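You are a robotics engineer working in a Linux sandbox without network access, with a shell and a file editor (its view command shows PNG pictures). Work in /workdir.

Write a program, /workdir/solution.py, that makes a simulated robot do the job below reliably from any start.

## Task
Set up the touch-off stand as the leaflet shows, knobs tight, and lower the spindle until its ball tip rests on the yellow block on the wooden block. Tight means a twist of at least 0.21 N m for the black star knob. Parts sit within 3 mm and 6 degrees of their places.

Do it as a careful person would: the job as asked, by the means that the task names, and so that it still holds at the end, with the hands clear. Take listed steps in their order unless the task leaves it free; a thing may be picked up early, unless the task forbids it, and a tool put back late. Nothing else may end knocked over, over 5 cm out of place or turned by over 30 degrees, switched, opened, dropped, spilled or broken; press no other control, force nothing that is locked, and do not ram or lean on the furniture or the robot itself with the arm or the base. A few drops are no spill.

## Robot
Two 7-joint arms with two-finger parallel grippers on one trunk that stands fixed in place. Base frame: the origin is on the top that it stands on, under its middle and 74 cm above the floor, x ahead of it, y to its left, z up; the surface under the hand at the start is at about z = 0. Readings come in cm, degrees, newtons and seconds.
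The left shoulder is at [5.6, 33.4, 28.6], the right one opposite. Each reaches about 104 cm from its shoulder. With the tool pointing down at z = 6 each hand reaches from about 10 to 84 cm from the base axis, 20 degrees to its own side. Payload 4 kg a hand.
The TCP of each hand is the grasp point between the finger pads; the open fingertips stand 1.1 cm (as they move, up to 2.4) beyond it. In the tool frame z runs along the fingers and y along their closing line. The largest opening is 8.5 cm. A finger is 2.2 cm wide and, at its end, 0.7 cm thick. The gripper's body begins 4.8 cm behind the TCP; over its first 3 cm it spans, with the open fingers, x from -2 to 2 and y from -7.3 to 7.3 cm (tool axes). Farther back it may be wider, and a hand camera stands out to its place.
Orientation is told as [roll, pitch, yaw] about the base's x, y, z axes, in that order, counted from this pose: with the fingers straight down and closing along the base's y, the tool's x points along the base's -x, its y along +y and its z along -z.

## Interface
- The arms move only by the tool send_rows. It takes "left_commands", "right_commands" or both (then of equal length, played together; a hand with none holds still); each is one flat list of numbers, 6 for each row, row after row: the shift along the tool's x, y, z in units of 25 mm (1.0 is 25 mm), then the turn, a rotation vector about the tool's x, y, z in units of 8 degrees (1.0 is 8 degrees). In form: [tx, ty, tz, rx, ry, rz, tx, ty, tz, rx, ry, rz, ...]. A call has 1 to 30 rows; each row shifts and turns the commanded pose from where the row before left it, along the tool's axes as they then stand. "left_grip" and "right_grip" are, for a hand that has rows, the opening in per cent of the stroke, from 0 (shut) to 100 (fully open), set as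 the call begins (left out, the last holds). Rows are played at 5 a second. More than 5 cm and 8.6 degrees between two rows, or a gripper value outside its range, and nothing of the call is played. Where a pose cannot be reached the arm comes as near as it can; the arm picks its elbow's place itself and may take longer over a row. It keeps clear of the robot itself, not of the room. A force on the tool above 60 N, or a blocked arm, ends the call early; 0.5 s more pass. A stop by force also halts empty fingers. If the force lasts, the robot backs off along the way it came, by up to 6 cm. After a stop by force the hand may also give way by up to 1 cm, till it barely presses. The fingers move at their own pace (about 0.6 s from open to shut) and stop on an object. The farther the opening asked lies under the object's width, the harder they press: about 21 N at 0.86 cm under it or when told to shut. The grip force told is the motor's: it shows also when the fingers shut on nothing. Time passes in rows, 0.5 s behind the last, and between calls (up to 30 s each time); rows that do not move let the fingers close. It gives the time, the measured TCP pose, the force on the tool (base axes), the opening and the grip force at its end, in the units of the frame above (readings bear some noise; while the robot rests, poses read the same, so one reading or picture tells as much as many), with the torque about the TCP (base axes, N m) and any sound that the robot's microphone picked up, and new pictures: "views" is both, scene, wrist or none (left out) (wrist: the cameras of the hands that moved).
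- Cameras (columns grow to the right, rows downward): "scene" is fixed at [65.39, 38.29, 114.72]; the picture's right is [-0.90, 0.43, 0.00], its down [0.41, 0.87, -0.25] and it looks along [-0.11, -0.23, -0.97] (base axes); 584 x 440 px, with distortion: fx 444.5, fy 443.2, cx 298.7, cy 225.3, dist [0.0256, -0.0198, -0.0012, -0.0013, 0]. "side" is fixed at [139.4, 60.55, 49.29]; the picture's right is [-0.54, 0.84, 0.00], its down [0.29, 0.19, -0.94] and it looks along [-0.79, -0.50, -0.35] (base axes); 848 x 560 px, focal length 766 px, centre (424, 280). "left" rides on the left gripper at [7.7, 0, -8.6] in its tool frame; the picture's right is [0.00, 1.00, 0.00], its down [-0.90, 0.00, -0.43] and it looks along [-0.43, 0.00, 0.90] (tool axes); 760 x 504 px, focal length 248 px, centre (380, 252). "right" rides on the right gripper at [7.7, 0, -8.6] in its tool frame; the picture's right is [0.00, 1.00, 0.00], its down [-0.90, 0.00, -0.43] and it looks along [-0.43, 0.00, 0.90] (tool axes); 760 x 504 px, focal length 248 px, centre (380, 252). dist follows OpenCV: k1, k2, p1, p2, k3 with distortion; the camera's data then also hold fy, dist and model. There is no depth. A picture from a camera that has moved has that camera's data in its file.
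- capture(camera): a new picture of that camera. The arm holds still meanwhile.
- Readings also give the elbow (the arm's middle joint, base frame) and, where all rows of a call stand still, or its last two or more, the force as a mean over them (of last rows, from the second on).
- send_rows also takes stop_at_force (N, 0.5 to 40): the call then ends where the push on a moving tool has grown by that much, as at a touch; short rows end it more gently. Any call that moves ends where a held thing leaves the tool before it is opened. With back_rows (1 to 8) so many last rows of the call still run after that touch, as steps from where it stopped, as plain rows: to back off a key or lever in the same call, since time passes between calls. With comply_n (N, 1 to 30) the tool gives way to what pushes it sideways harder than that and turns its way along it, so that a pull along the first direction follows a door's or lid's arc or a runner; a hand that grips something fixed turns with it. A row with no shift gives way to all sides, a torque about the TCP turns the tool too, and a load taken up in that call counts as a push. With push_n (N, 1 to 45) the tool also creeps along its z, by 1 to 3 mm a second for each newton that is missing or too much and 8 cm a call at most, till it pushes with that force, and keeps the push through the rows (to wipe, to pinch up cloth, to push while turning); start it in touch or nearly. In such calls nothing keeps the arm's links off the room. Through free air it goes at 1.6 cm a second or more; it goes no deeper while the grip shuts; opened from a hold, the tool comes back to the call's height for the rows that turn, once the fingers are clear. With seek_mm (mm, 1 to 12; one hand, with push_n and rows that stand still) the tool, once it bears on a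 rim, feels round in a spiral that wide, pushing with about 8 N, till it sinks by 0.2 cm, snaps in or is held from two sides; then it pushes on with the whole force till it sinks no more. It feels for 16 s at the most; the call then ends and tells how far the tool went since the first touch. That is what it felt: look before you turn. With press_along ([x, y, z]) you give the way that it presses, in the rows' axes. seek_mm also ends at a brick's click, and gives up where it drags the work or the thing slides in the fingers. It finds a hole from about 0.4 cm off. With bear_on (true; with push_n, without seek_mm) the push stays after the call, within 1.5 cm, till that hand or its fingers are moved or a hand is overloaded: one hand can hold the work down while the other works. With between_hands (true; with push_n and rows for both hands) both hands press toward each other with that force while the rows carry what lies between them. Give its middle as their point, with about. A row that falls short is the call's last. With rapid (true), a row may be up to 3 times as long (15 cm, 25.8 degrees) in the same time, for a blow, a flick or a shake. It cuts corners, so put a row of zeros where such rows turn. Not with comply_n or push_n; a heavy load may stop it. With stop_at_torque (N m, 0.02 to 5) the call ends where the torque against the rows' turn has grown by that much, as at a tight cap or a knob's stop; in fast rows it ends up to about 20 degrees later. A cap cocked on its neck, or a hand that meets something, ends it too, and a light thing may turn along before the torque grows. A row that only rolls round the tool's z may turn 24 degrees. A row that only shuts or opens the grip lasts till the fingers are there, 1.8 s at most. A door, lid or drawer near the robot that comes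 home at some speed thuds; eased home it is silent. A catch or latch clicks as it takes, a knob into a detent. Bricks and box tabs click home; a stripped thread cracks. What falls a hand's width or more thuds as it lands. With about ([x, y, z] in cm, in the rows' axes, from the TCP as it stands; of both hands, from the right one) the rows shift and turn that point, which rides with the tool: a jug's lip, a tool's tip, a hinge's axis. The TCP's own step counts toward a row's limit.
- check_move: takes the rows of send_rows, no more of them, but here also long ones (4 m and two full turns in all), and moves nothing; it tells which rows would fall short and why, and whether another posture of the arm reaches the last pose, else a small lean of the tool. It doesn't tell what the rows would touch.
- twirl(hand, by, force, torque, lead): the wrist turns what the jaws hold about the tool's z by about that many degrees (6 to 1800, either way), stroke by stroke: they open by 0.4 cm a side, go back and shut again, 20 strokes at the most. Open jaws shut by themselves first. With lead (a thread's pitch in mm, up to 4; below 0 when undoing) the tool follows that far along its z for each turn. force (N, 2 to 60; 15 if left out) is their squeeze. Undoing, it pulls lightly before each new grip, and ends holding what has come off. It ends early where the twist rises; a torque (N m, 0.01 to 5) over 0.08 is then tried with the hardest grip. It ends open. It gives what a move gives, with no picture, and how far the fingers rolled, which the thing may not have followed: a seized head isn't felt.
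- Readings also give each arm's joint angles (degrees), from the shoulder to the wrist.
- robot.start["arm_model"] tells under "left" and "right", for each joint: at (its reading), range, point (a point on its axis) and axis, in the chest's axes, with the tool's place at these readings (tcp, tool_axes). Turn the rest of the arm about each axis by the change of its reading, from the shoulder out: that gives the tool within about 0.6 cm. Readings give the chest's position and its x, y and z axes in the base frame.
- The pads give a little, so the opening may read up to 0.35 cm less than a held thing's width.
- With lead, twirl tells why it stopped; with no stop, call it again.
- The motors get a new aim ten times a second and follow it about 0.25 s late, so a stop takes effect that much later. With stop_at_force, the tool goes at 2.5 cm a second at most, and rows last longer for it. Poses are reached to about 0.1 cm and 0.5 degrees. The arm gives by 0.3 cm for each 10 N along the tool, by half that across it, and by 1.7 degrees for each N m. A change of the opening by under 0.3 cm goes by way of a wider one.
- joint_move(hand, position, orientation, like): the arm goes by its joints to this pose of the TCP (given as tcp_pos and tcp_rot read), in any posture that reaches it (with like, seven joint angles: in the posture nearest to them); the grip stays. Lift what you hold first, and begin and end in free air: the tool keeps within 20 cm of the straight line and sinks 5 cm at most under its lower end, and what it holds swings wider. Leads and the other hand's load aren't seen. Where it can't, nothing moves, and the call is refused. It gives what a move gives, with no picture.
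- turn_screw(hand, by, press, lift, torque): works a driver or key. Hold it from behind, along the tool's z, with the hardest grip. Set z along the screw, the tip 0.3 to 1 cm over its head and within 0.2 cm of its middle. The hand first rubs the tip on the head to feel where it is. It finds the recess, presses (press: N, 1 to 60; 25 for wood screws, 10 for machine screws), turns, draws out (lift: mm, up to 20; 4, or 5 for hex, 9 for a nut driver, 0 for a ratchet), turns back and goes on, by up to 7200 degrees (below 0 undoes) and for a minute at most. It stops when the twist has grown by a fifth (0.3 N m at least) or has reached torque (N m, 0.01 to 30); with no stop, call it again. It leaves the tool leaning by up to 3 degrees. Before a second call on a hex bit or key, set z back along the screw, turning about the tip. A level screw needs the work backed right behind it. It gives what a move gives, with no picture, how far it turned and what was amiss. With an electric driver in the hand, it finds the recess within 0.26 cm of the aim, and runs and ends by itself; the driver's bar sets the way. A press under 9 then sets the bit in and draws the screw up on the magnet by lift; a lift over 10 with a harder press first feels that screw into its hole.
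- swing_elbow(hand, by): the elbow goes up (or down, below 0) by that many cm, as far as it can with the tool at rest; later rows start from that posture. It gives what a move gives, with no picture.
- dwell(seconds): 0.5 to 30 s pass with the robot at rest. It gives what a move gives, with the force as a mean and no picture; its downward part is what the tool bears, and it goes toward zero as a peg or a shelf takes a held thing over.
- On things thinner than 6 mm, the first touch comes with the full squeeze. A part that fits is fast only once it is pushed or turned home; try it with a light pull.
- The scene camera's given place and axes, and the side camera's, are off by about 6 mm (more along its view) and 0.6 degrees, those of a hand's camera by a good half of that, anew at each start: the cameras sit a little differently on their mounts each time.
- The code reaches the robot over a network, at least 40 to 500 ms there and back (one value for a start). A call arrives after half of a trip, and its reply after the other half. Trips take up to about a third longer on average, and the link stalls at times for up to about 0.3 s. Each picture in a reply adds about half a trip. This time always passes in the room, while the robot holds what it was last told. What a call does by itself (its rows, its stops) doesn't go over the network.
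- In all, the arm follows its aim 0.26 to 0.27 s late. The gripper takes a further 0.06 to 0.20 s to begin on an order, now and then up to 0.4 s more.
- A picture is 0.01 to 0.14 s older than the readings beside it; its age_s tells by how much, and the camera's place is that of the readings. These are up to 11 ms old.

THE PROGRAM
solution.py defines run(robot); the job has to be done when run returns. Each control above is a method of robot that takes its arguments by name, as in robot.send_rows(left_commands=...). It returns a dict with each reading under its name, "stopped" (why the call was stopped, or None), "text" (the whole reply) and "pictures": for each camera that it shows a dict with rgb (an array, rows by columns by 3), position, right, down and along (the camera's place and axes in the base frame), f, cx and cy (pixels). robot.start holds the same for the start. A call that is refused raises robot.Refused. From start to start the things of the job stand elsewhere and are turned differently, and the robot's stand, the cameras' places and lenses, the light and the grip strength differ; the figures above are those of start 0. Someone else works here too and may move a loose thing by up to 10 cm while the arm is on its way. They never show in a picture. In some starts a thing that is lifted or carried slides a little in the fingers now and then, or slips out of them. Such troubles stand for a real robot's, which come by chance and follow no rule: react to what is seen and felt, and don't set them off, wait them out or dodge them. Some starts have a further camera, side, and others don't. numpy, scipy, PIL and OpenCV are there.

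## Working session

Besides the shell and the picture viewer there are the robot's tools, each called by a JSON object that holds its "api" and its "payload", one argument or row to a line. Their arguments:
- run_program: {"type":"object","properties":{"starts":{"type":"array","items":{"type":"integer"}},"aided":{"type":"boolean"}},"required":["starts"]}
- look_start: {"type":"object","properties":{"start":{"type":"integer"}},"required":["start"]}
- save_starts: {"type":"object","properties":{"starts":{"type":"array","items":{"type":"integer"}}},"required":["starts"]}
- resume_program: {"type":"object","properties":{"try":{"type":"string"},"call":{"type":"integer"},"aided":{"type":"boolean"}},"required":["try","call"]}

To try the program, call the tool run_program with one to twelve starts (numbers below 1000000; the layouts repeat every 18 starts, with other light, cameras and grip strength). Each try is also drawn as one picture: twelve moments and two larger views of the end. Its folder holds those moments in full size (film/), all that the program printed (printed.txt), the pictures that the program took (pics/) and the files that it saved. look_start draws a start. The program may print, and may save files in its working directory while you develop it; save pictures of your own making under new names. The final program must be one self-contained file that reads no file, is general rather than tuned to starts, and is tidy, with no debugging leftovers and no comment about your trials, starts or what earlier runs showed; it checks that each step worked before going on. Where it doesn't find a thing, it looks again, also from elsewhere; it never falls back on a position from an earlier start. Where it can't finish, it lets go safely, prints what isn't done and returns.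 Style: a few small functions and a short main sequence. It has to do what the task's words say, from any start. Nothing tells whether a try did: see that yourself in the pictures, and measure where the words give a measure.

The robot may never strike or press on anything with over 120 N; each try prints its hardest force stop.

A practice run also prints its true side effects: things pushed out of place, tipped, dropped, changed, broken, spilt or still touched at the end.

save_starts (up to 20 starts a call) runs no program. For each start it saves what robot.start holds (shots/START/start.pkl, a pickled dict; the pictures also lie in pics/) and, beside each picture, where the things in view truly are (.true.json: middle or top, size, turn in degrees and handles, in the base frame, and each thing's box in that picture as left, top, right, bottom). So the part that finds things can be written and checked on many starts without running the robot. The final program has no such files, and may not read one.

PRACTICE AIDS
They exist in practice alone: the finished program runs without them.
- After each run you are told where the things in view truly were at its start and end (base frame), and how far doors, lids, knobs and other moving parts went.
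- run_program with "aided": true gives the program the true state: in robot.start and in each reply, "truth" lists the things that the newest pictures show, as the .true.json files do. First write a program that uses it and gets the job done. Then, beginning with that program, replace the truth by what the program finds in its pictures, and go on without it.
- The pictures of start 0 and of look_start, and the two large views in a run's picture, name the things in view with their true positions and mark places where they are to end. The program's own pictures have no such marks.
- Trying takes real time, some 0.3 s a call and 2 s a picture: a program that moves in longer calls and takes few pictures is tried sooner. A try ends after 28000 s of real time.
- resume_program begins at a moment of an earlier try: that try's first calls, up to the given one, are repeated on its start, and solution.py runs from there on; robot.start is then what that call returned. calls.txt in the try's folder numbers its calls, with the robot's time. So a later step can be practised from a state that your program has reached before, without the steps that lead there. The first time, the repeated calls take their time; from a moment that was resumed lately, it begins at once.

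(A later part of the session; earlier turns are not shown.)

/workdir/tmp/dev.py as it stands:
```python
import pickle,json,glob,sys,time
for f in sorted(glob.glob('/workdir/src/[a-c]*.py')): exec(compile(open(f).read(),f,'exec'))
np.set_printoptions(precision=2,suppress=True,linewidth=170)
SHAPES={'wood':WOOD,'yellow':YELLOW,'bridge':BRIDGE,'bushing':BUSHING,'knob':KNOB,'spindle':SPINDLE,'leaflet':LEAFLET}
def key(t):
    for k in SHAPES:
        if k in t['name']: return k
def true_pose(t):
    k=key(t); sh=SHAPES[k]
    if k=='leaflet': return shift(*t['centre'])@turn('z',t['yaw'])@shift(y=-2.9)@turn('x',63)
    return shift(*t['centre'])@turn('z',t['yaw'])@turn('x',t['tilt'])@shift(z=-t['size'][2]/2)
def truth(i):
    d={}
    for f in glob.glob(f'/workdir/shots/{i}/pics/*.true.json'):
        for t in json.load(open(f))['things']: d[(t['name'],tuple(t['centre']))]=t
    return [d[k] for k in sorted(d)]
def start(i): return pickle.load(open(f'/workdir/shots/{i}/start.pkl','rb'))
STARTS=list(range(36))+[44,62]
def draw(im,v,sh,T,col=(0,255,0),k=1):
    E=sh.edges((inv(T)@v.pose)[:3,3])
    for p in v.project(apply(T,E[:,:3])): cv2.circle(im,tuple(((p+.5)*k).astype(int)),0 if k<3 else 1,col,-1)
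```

View /workdir/tmp/a.png

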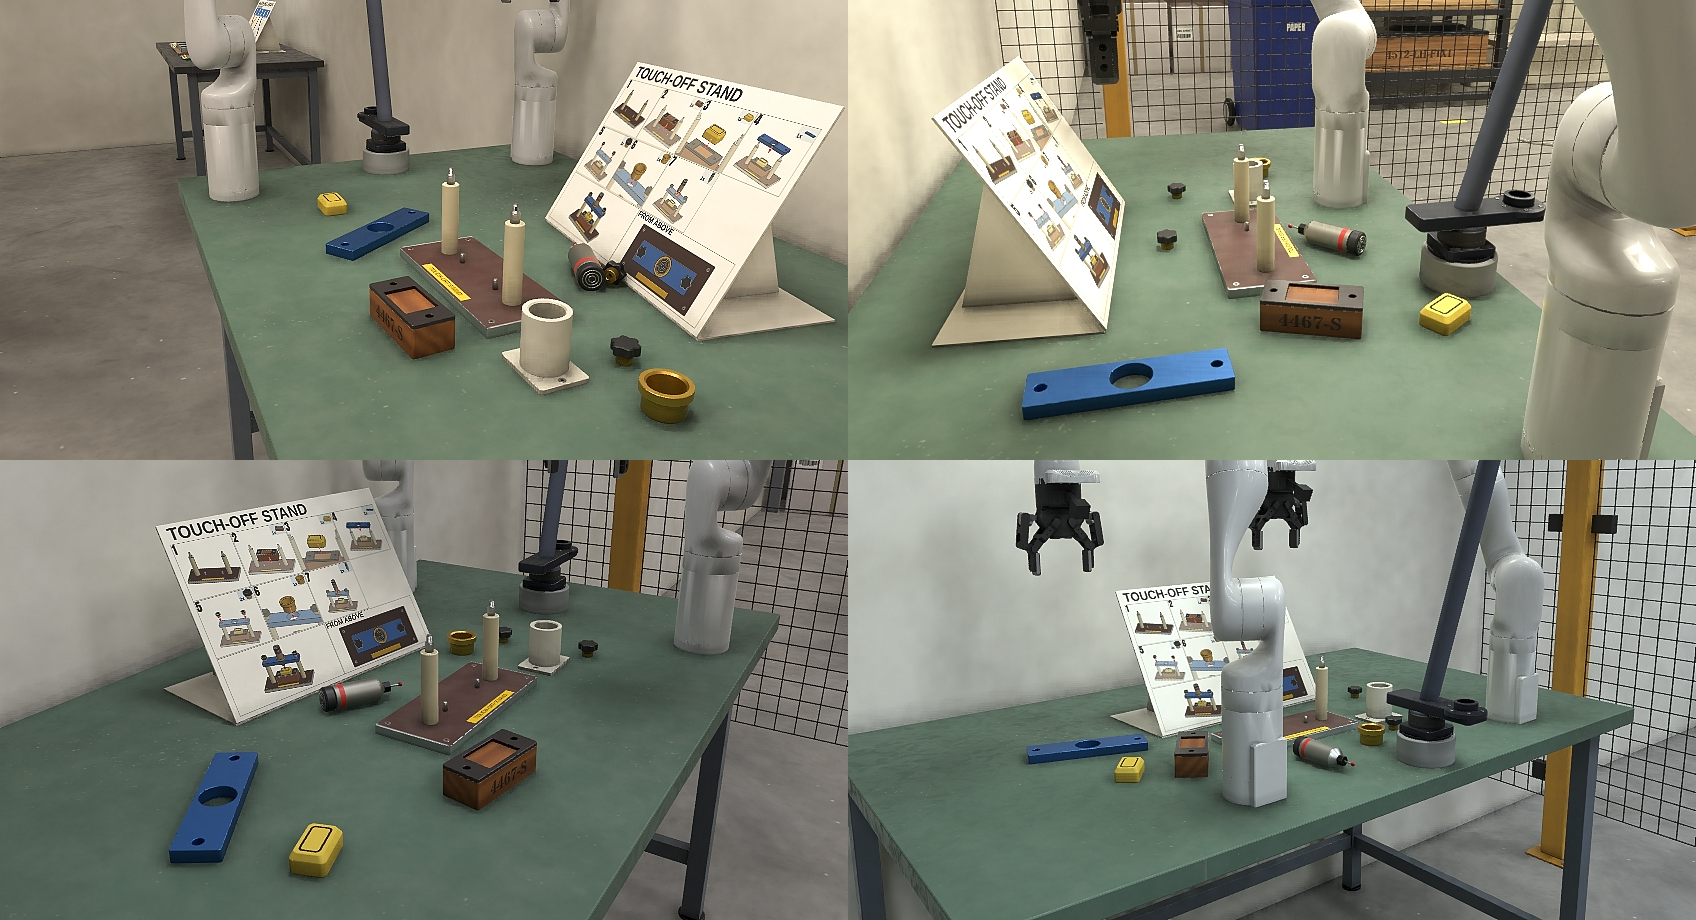

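```bash
cd /workdir; ls; ls src tmp runs; wc -l src/*.py lib0.py lib1.py solution.py tmp/dev.py
```

```text
__pycache__
lib0.py
lib1.py
pics
runs
shots
solution.py
src
start0
tmp
runs:
002_start0
003_start3
004_start3
006_start3
007_start3

src:
a_geom.py
b_models.py
c_view.py

tmp:
a.png
b.png
ba.py
col.pkl
dev.py
dims.py
kin.py
m0.png
m1.png
o0.png
o13.png
o2.png
o8.png
pole.py
q.py
r.py
r2.py
rect.py
t1.py
t2.py
t3.py
t4.py
t5.py
t6.py
t7.py
t8.py
v.py
x3.npy
  162 src/a_geom.py
   37 src/b_models.py
  162 src/c_view.py
   77 lib0.py
   30 lib1.py
   49 solution.py
   21 tmp/dev.py
  538 total
```

```bash
cd /workdir; cat src/a_geom.py src/b_models.py
```

```text
"""Set up the touch-off stand as its leaflet shows.

Every thing has a model that is matched to the pictures by colour and then by its edges. Grips and arm postures are
chosen against these models. Lengths are in cm and angles in degrees; a pose is a 4 x 4 matrix in the base frame.
"""
import itertools
import warnings
from dataclasses import dataclass, field

import cv2
import numpy as np
from numpy.linalg import inv, norm
from scipy.spatial.transform import Rotation

BOTH = (-1, 1)
RANDOM = np.random.default_rng(0)


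class Trouble(Exception):
    """A step did not go as planned."""


# ---------------------------------------------------------------- poses and shapes


def shift(x=0.0, y=0.0, z=0.0):
    """Translations; the arguments may be arrays."""
    offset = np.stack(np.broadcast_arrays(x, y, z), -1)
    pose = np.tile(np.eye(4), offset.shape[:-1] + (1, 1))
    pose[..., :3, 3] = offset
    return pose


def turn(axis, angle):
    """Rotations about 'x', 'y' or 'z'; the angle may be an array."""
    angle = np.radians(angle)
    i, j = {"x": (1, 2), "y": (2, 0), "z": (0, 1)}[axis]
    pose = np.tile(np.eye(4), np.shape(angle) + (1, 1))
    pose[..., i, i] = pose[..., j, j] = np.cos(angle)
    pose[..., j, i], pose[..., i, j] = np.sin(angle), -np.sin(angle)
    return pose


def motion(step):
    """The poses of steps, each a shift and a rotation vector."""
    pose = shift(*step[..., :3].T)
    pose[..., :3, :3] = Rotation.from_rotvec(step[..., 3:], degrees=True).as_matrix()
    return pose


def step_of(pose):
    return np.concatenate([pose[..., :3, 3], Rotation.from_matrix(pose[..., :3, :3]).as_rotvec(degrees=True)], -1)


def apply(pose, points):
    return points @ np.swapaxes(pose[..., :3, :3], -1, -2) + pose[..., None, :3, 3]


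def unit(v):
    return v / np.maximum(norm(v, axis=-1, keepdims=True), 1e-9)


def tilt(z):
    """How far a unit vector with this upward part leans from straight up."""
    return np.degrees(np.arccos(np.clip(z, -1, 1)))


def grid(*ranges):
    return np.stack(np.meshgrid(*ranges, indexing="ij"), -1).reshape(-1, len(ranges)).astype(float)


def slab(colour, z0, z1, a, b=None, r=None, x=0.0, y=0.0):
    """An upright prism with half sizes a, b and corner radius r; with a alone, a cylinder."""
    return colour, (x, y, z0, z1, a, a if b is None else b, a if r is None else r)


def outline(a, b, r, spacing):
    """Evenly spaced points and outward normals round a rounded rectangle."""
    angle = np.radians(np.r_[np.arange(0.01, 360, 4.999), 360.01])
    normal = np.c_[np.cos(angle), np.sin(angle)]
    point = np.sign(normal) * [a - r, b - r] + r * normal
    run = np.r_[0, np.cumsum(norm(np.diff(point, axis=0), axis=1))]
    at = np.linspace(0, run[-1], max(8, int(run[-1] / spacing)), endpoint=False)
    point = np.c_[np.interp(at, run, point[:, 0]), np.interp(at, run, point[:, 1])]
    return point, unit(point - np.clip(point, [r - a, r - b], [a - r, b - r]))


class Shape:
    """A solid made of prisms, painted in their order. A 'hole' is cut out; an 'any' prism has no set look."""

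    def __init__(self, *slabs):
        self.colours = np.array([colour for colour, _ in slabs])
        self.prisms = np.array([sizes for _, sizes in slabs], np.float32)
        self.hollow, self.painted = self.colours == "hole", ~np.isin(self.colours, ("hole", "any"))
        x, y, z0, z1, a, b, _ = self.prisms[~self.hollow].T
        self.low, self.high = np.min([x - a, y - b, z0], 1), np.max([x + a, y + b, z1], 1)
        self.middle, self.radius = (self.low + self.high) / 2, norm(self.high - self.low) / 2
        self.spacing = 0.1 + self.radius / 60
        ends = np.array([np.vstack([self.rim(prism, z) for z in prism[2:4]]) for prism in self.prisms] + [None], object)[:-1]
        self.hulls = [rims[:, :3] for rims in ends[~self.hollow]]
        self.points = np.vstack(self.hulls)
        self.rims = np.vstack([np.zeros((0, 6)), *ends[self.colours != "any"]])
        self.rims = self.rims[abs(self.distance(self.rims[:, :3])) < 0.006]

    def distances(self, points):
        """Signed distance of points from each prism."""
        x, y, z0, z1, a, b, r = self.prisms.T
        px, py, pz = np.moveaxis(points.astype(np.float32), -1, 0)[..., None]
        dx, dy, dz = abs(px - x) - (a - r), abs(py - y) - (b - r), np.maximum(z0 - pz, pz - z1)
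        side = np.sqrt(np.maximum(dx, 0) ** 2 + np.maximum(dy, 0) ** 2) + np.minimum(np.maximum(dx, dy), 0) - r
        return np.sqrt(np.maximum(side, 0) ** 2 + np.maximum(dz, 0) ** 2) + np.minimum(np.maximum(side, dz), 0)

    def distance(self, points):
        each = self.distances(points)
        return np.maximum(each[..., ~self.hollow].min(-1), -each[..., self.hollow].min(-1, initial=1e3))

    def rim(self, prism, z):
        """Points and tangents round a prism's end, or round a hole's mouth."""
        x, y, _, _, a, b, r = prism
        z = np.clip(z, self.low[2], self.high[2])
        point, normal = outline(a, b, r, self.spacing)
        return np.c_[point + [x, y], np.full(len(point), z), -normal[:, 1], normal[:, 0], np.zeros(len(point))]

    def edges(self, eye):
        """Points and tangents of the rims and side contours that can be seen from the eye."""
        rows = [self.rims]
        for (x, y, z0, z1, a, b, r), side in itertools.product(self.prisms[self.painted], BOTH):
            corner = np.zeros(2)
            for _ in range(2):
                ray = eye[:2] - [x, y] - corner
                angle = np.arctan2(ray[1], ray[0]) + side * np.arccos(min(1, r / norm(ray)))
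                normal = np.array([np.cos(angle), np.sin(angle)])
                corner = np.sign(normal) * [a - r, b - r]
            heights = np.arange(z0 + self.spacing / 2, z1, self.spacing)
            rows.append(np.reshape([(*(corner + r * normal + [x, y]), z, 0, 0, 1) for z in heights], (-1, 6)))
        rows = np.vstack(rows)
        sight = rows[:, None, :3] + unit(eye - rows[:, None, :3]) * np.geomspace(0.1, self.radius, 16)[:, None]
        return rows[self.distance(sight).min(1) > -0.012]

    def cast(self, eyes, count):
        """Rays from each eye at and around the shape: a point on each, and its colour ('around' for a near miss)."""
        pad = 0.5 + self.radius / 12
        spread = np.arange(count)[:, None] * [0.8192, 0.6710, 0.5497] % 1
        aims = self.low - pad + spread * (self.high - self.low + 2 * pad)
        rays = unit(aims - eyes[:, None])
        points = aims - rays * (((aims - self.middle) * rays).sum(-1, keepdims=True) + self.radius)
        nearest = np.inf
        for _ in range(20):
            gap = np.clip(self.distance(points), 0, self.radius)
            points, nearest = points + rays * gap[..., None], np.minimum(nearest, gap)
        touched = (self.distances(points) < 0.06) & ~self.hollow
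        colours = self.colours[len(self.colours) - 1 - touched[..., ::-1].argmax(-1)]
        hit = nearest < 0.05
        return np.where(hit[..., None], points, aims), np.where(hit, colours, np.where(nearest > 0.07, "around", "any"))

    def moved(self, pose, axes, steps):
        """The pose after steps along and about the axes of another pose, laid through the shape's middle."""
        pivot = axes.copy()
        pivot[:3, 3] = apply(pose, self.middle[None])[0]
        return pivot @ motion(steps) @ inv(pivot) @ pose


# ---------------------------------------------------------------- the things of the job

PLATE_TOP, PIN_X, POST_X, POST_TOP = 1.4, 4.7, 8.8, 11.75
STAND = Shape(
    slab("plate", 0, PLATE_TOP, 13.5, 6, 0.2),
    slab("yellow", PLATE_TOP - 0.02, PLATE_TOP + 0.003, 6.05, 0.7, 0.02, y=-4.95),
    *[slab("white", PLATE_TOP - 0.02, PLATE_TOP, 0.43, x=12.3 * i, y=4.8 * j) for i in BOTH for j in BOTH],
    *[slab("any", PLATE_TOP, PLATE_TOP + 1.3, 0.42, x=PIN_X * i) for i in BOTH],
    *[slab("cream", PLATE_TOP, POST_TOP, 1.2, x=POST_X * i) for i in BOTH],
    *[slab("steel", POST_TOP, POST_TOP + 1.2, 0.59, x=POST_X * i) for i in BOTH],
    *[slab("steel", POST_TOP, POST_TOP + 2.55, 0.35, x=POST_X * i) for i in BOTH])
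HOLDER = Shape(slab("white", 0, 0.6, 4.15, 3, 0.3), slab("white", 0.6, 8, 2.65), slab("hole", 1, 10, 1.95))
LEAFLET = Shape(slab("white", -0.2, 0, 21, 15, 0.02))
EASEL = Shape(slab("any", 0, 1, 21, 10, 0.5, y=3), slab("any", 0, 20, 19, 3, 0.5, y=4))
WOOD = Shape(slab("wood", 0, 3.6, 6, 2.7, 0.2), slab("steel", 3.6, 4.1, 5.98, 2.68, 0.2),
             slab("wood", 3.5, 3.6, 3.08, 2.08, 0.05), slab("hole", 3.6, 6, 3.08, 2.08, 0.05),
             *[slab("hole", -2, 6, 0.48, x=PIN_X * i) for i in BOTH])
YELLOW = Shape(slab("yellow", 0, 1.73, 3, 2, 0.6), slab("any", 1.7, 2.39, 2.6, 1.6, 0.45),
               slab("yellow", 2.38, 2.4, 2.6, 1.6, 0.45), slab("black", 2.38, 2.4, 2.15, 1.2, 0.5),
               slab("yellow", 2.38, 2.4, 1.92, 0.97, 0.3))
BRIDGE = Shape(slab("blue", 0, 1.6, 10.28, 2.68, 0.2), slab("hole", -2, 4, 2.2),
               *[slab("hole", -2, 4, 0.66, x=POST_X * i) for i in BOTH])
BUSHING = Shape(slab("yellow", 0, 2.2, 2.13), slab("yellow", 2.2, 3.1, 2.52), slab("hole", -2, 5, 1.88),
                slab("hole", 2.95, 5, 2.04))
KNOB = Shape(slab("yellow", 0, 1.3, 0.9), slab("black", 1.3, 2.37, 1.38),
             *[slab("black", 1.3, 2.37, 0.44, x=x, y=y) for x, y in 1.18 * turn("z", range(0, 360, 60))[:, :2, 0]])
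SPINDLE = Shape(slab("red", 0.05, 0.58, 0.3), slab("any", 0.5, 2.2, 0.1), slab("black", 2.2, 3.25, 0.81),
                slab("any", 3.25, 4.2, 1.25), slab("steel", 4.2, 11.17, 1.8), slab("red", 9.8, 10.58, 1.82),
                slab("black", 11.17, 12.72, 1.81))


def resting(shape, *turns):
    """Poses of the shape, turned in these ways, that lie on the plane z = 0 with its middle over the origin."""
    return np.array([shift(*-apply(way, shape.middle[None])[0, :2], -apply(way, shape.points)[:, 2].min()) @ way
                     for way in turns])
```

```bash
cd /workdir; cat src/c_view.py; cat tmp/dev.py
```

```text
# ---------------------------------------------------------------- seeing

# The hue, saturation and log brightness (against the table's) between which each colour lies.
COLOURS = {"table": (-175, -125, 0.115, 0.32, -3, 3), "blue": (110, 165, 0.25, 3, -3, 3),
           "yellow": (-100, -63, 0.36, 3, -3, 3), "wood": (-54, -25, 0.3, 0.9, -3, 3), "red": (-18, 8, 0.45, 3, -3, 3),
           "plate": (-22, 10, 0.11, 0.33, -3, 3), "cream": (-88, -58, 0.16, 0.29, -0.5, 3),
           "steel": (-180, 180, 0, 0.09, -3, 3), "black": (-180, 180, 0, 0.1, -4, -0.1),
           "white": (-180, 180, 0, 0.13, 0, 3)}
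GREY = np.array([0.17, 0.1, 0], np.float32)  # a neutral tone against the table's green


class View:
    """A picture with its camera. Pixels that show the robot's balls (rows of x, y, z, radius) are left out."""

    def __init__(self, picture, mount, balls):
        self.pose = np.eye(4)
        self.pose[:3] = np.transpose([picture[key] for key in ("right", "down", "along", "position")])
        self.pose = self.pose @ mount
        self.focal = np.array([picture["f"], picture.get("fy", picture["f"])])
        self.centre = np.array([picture["cx"], picture["cy"]]) - 0.5
        rgb = np.ascontiguousarray(picture["rgb"][..., :3], np.uint8)
        if "dist" in picture:
            lens = np.vstack([np.c_[np.diag(self.focal), self.centre], [0, 0, 1]])
            rgb = cv2.undistort(rgb, lens, np.array(picture["dist"], float))
        self.rgb = cv2.GaussianBlur(rgb.astype(np.float32), (0, 0), 0.6)
        self.clear = cv2.copyMakeBorder(np.ones_like(rgb[4:-4, 4:-4, 0]), 4, 4, 4, 4, cv2.BORDER_CONSTANT)
        ring = outline(1, 1, 1, 0.5)[0]
        for *centre, radius in balls:
            ray = unit(centre - self.pose[:3, 3])
            across = unit(np.cross(ray, self.pose[:3, 0] + 0.01))
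            self.cover(self.clear, centre + (radius * 1.1 + 0.1) * ring @ [across, np.cross(ray, across)])
        self.likeness = self.sort_colours()

    def sort_colours(self):
        """For each colour, how much each pixel is like it. The greenest large part of the table is the standard."""
        red, green, blue = np.moveaxis(np.log(self.rgb + 4), 2, 0)
        tone = np.dstack([red - green, blue - green, green])
        at = self.pixels(grid(range(6, 90, 2), range(-42, 42, 2), [0]))
        sample = tone[at][self.clear[at] > 0]
        if len(sample) < 60:
            sample = np.array([[-0.14, -0.15, 4.75]], np.float32)
        greenness = sample[:, :2].sum(1)
        tone -= np.median(sample[abs(greenness - np.quantile(greenness, 0.25, method="lower")) < 0.07], 0) + GREY
        u, v, light = np.moveaxis(tone, 2, 0)
        hue, strength = np.degrees(np.arctan2(v, u)), np.hypot(u, v)
        return {colour: np.clip(1 - abs(hue - hue.clip(h0, h1)) * strength / 3.5 - abs(light - light.clip(l0, l1)) / 0.35
                                - abs(strength - strength.clip(s0, s1)) / (0.05 + s0 / 4), 0, 1)
                for colour, (h0, h1, s0, s1, l0, l1) in COLOURS.items()}

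    def cover(self, mask, points):
        """Blank the outline of these points in a mask."""
        points = points[apply(inv(self.pose), points)[:, 2] > 1]
        if len(points) > 2:
            cv2.fillConvexPoly(mask, cv2.convexHull(self.project(points).round().astype(np.int32)), 0)

    def project(self, points, mount=np.eye(4)):
        seen = apply(inv(self.pose @ mount), points)
        at = seen[..., :2] / np.maximum(seen[..., 2:], 0.5) * self.focal + self.centre
        return np.where(seen[..., 2:] > 0.5, at, -99)

    def pixels(self, points):
        """Row and column of each point; those outside the picture fall on its blanked border."""
        at = np.clip(self.project(points) + 0.5, 0, np.array(self.clear.shape[::-1]) - 1).astype(int)
        return at[..., 1], at[..., 0]

    def match(self, shape, pose, mount, reach):
        """Edge points of the shape, the nearest strong edge within reach (cm) across each, and that direction."""
        edges = shape.edges((inv(pose) @ self.pose @ mount)[:3, 3])
        at = self.project(apply(pose, edges[:, :3]), mount)
        across = unit(self.project(apply(pose, edges[:, :3] + 0.02 * edges[:, 3:]), mount) - at)[:, ::-1] * [1, -1]
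        reach = max(1.6, reach * self.focal[0] / norm(pose[:3, 3] - self.pose[:3, 3]))
        steps = np.arange(-reach - 1, reach + 1.01, 1 / 3)
        line = (at[:, None] + across[:, None] * steps[:, None]).astype(np.float32)
        shown = cv2.remap(self.clear, line, None, cv2.INTER_NEAREST).all(1)
        colours = cv2.remap(self.rgb, line, None, cv2.INTER_CUBIC)
        slope = norm(colours[:, 4:] - colours[:, :-4], axis=2)
        before, here, after = slope[:, :-2], slope[:, 1:-1], slope[:, 2:]
        merit = here * (here > before) * (here >= after) * (here > 5) * np.exp(-(steps[3:-3] / reach) ** 2)
        offset = steps[3:-3] + (before - after) / np.minimum(6 * (before - 2 * here + after), -1e-6)
        offset = offset[np.arange(len(at)), merit.argmax(1)]
        good = shown & (merit.max(1) > 0)
        return edges[good, :3], (at + across * offset[:, None])[good], across[good], reach, shown.sum()


class Pattern:
    """Scores poses of a shape, from -1 to 1, by the colours that a view shows on and around it."""

    def __init__(self, shape, view, mask):
        self.shape, self.view = shape, view
        colours, like = sorted(set(shape.colours[shape.painted])), view.likeness
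        self.labels = np.array(colours + ["around"])
        around = 0.5 + 0.5 * like["table"] - 1.5 * np.max([like[colour] for colour in colours], 0)
        self.evidence = np.array([like[colour] - like["table"] for colour in colours] + [around]) * mask

    def scores(self, poses, count=240):
        """Scores for rows of poses; each row is taken to show the side that its first pose shows."""
        points, colours = self.shape.cast((inv(poses[:, 0]) @ self.view.pose)[:, :3, 3], count)
        member = colours[..., None] == self.labels
        weight = (member / np.sqrt(member.sum(1, keepdims=True) + 8)).sum(2)
        inside, around = weight * ~member[..., -1], weight * member[..., -1]
        weight = 0.65 * inside / (inside.sum(1, keepdims=True) + 1e-9) + 0.35 * around / around.sum(1, keepdims=True)
        seen = self.evidence[(member.argmax(2)[:, None], *self.view.pixels(apply(poses, points[:, None])))]
        return (seen * weight[:, None]).sum(2)

    def settle(self, pose, slack, axes=np.eye(4)):
        """The best pose within about slack along and about the axes, and its score."""
        for scale in (1, 0.5, 0.25, 0.12):
            steps = np.vstack([np.zeros(6), RANDOM.normal(size=(300, 6)) * slack * scale])
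            scores = self.scores(self.shape.moved(pose, axes, steps)[None], 600)[0]
            pose = self.shape.moved(pose, axes, steps[np.argsort(-scores)[:5]].mean(0))
        return pose, scores.max()

    def search(self, colour, rests, low, high, count):
        """Scores and poses at the places that show most of the colour, on the level from corner low to corner high."""
        step, size = 0.5, float(np.sort(self.shape.high - self.shape.low)[1])
        xs, ys = (np.arange(low[k], high[k], step) for k in (0, 1))
        spots = grid(xs, ys, [low[2] + apply(rests[0], self.shape.middle[None])[0, 2] * (colour != "plate")])
        shown = np.maximum(self.evidence[(list(self.labels).index(colour), *self.view.pixels(spots))], 0)
        shown = cv2.GaussianBlur(shown.reshape(len(xs), len(ys)), (0, 0), size / 3 / step).ravel()
        ways = (turn("z", range(0, 360, 15))[:, None] @ rests).reshape(-1, 4, 4)
        reach = self.shape.radius / 2
        offsets = np.vstack([[0, 0], grid(*[np.linspace(-reach, reach, 8)] * 2)])
        for _ in range(count):
            if shown.max() < 0.12:
                return
            spot = spots[shown.argmax(), :2]
            shown[norm(spots[:, :2] - spot, axis=1) < self.shape.radius * 0.9 + 0.5] = 0
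            poses = shift(*(spot + offsets).T, low[2]) @ ways[:, None]
            scores = self.scores(poses).reshape(-1, len(rests), len(offsets))
            for k in np.flatnonzero(scores.max((0, 2)) > max(0.15, scores.max() - 0.12)):
                yaw, at = np.unravel_index(scores[:, k].argmax(), scores[:, k].shape)
                pose, score = self.settle(poses[yaw * len(rests) + k, at], np.array([reach / 4] * 2 + [0, 0, 0, 7]))
                yield score - 0.03 * (k > 0), pose


def fit(shape, pose, views, slack, axes=np.eye(4), mount_slack=(0,) * 6, reach=0.3):
    """Fit a pose, and perhaps the camera's mount, to the edges in the views.

    slack says how far the shape may shift along and turn about the axes. Returns the pose, the change of the mount
    and the share of the edges that were met."""
    slack, x = np.r_[slack, mount_slack], np.zeros(12)
    free = np.flatnonzero(slack)

    def placed(x):
        return shape.moved(pose, axes, x[:6] * slack[:6]), motion(x[6:] * slack[6:])

    def misses(x):
        body, mount = placed(x)
        return np.concatenate([((view.project(apply(body, points), mount) - at) * across).sum(1)
                               for view, (points, at, across, _, _) in zip(views, matches)])

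    for reach in np.geomspace(reach, 0.08, 7):
        matches = [view.match(shape, *placed(x), reach) for view in views]
        width = np.concatenate([np.full(len(match[0]), match[3] / 3) for match in matches])
        for _ in range(3):
            miss = misses(x)
            rate = np.transpose([(misses(x + 1e-4 * np.eye(12)[k]) - miss) / 1e-4 for k in free])
            weight = 0.05 / (width ** 2 + miss ** 2)
            x[free] -= np.linalg.solve(rate.T * weight @ rate + np.eye(len(free)), rate.T @ (weight * miss) + x[free])
    return *placed(x), (abs(misses(x)) < 0.8).sum() / (sum(match[4] for match in matches) + 10)


import pickle,json,glob,sys,time
for f in sorted(glob.glob('/workdir/src/[a-c]*.py')): exec(compile(open(f).read(),f,'exec'))
np.set_printoptions(precision=2,suppress=True,linewidth=170)
SHAPES={'wood':WOOD,'yellow':YELLOW,'bridge':BRIDGE,'bushing':BUSHING,'knob':KNOB,'spindle':SPINDLE,'leaflet':LEAFLET}
def key(t):
    for k in SHAPES:
        if k in t['name']: return k
def true_pose(t):
    k=key(t); sh=SHAPES[k]
    if k=='leaflet': return shift(*t['centre'])@turn('z',t['yaw'])@shift(y=-2.9)@turn('x',63)
    return shift(*t['centre'])@turn('z',t['yaw'])@turn('x',t['tilt'])@shift(z=-t['size'][2]/2)
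def truth(i):
    d={}
    for f in glob.glob(f'/workdir/shots/{i}/pics/*.true.json'):
        for t in json.load(open(f))['things']: d[(t['name'],tuple(t['centre']))]=t
    return [d[k] for k in sorted(d)]
def start(i): return pickle.load(open(f'/workdir/shots/{i}/start.pkl','rb'))
STARTS=list(range(36))+[44,62]
def draw(im,v,sh,T,col=(0,255,0),k=1):
    E=sh.edges((inv(T)@v.pose)[:3,3])
    for p in v.project(apply(T,E[:,:3])): cv2.circle(im,tuple(((p+.5)*k).astype(int)),0 if k<3 else 1,col,-1)
```

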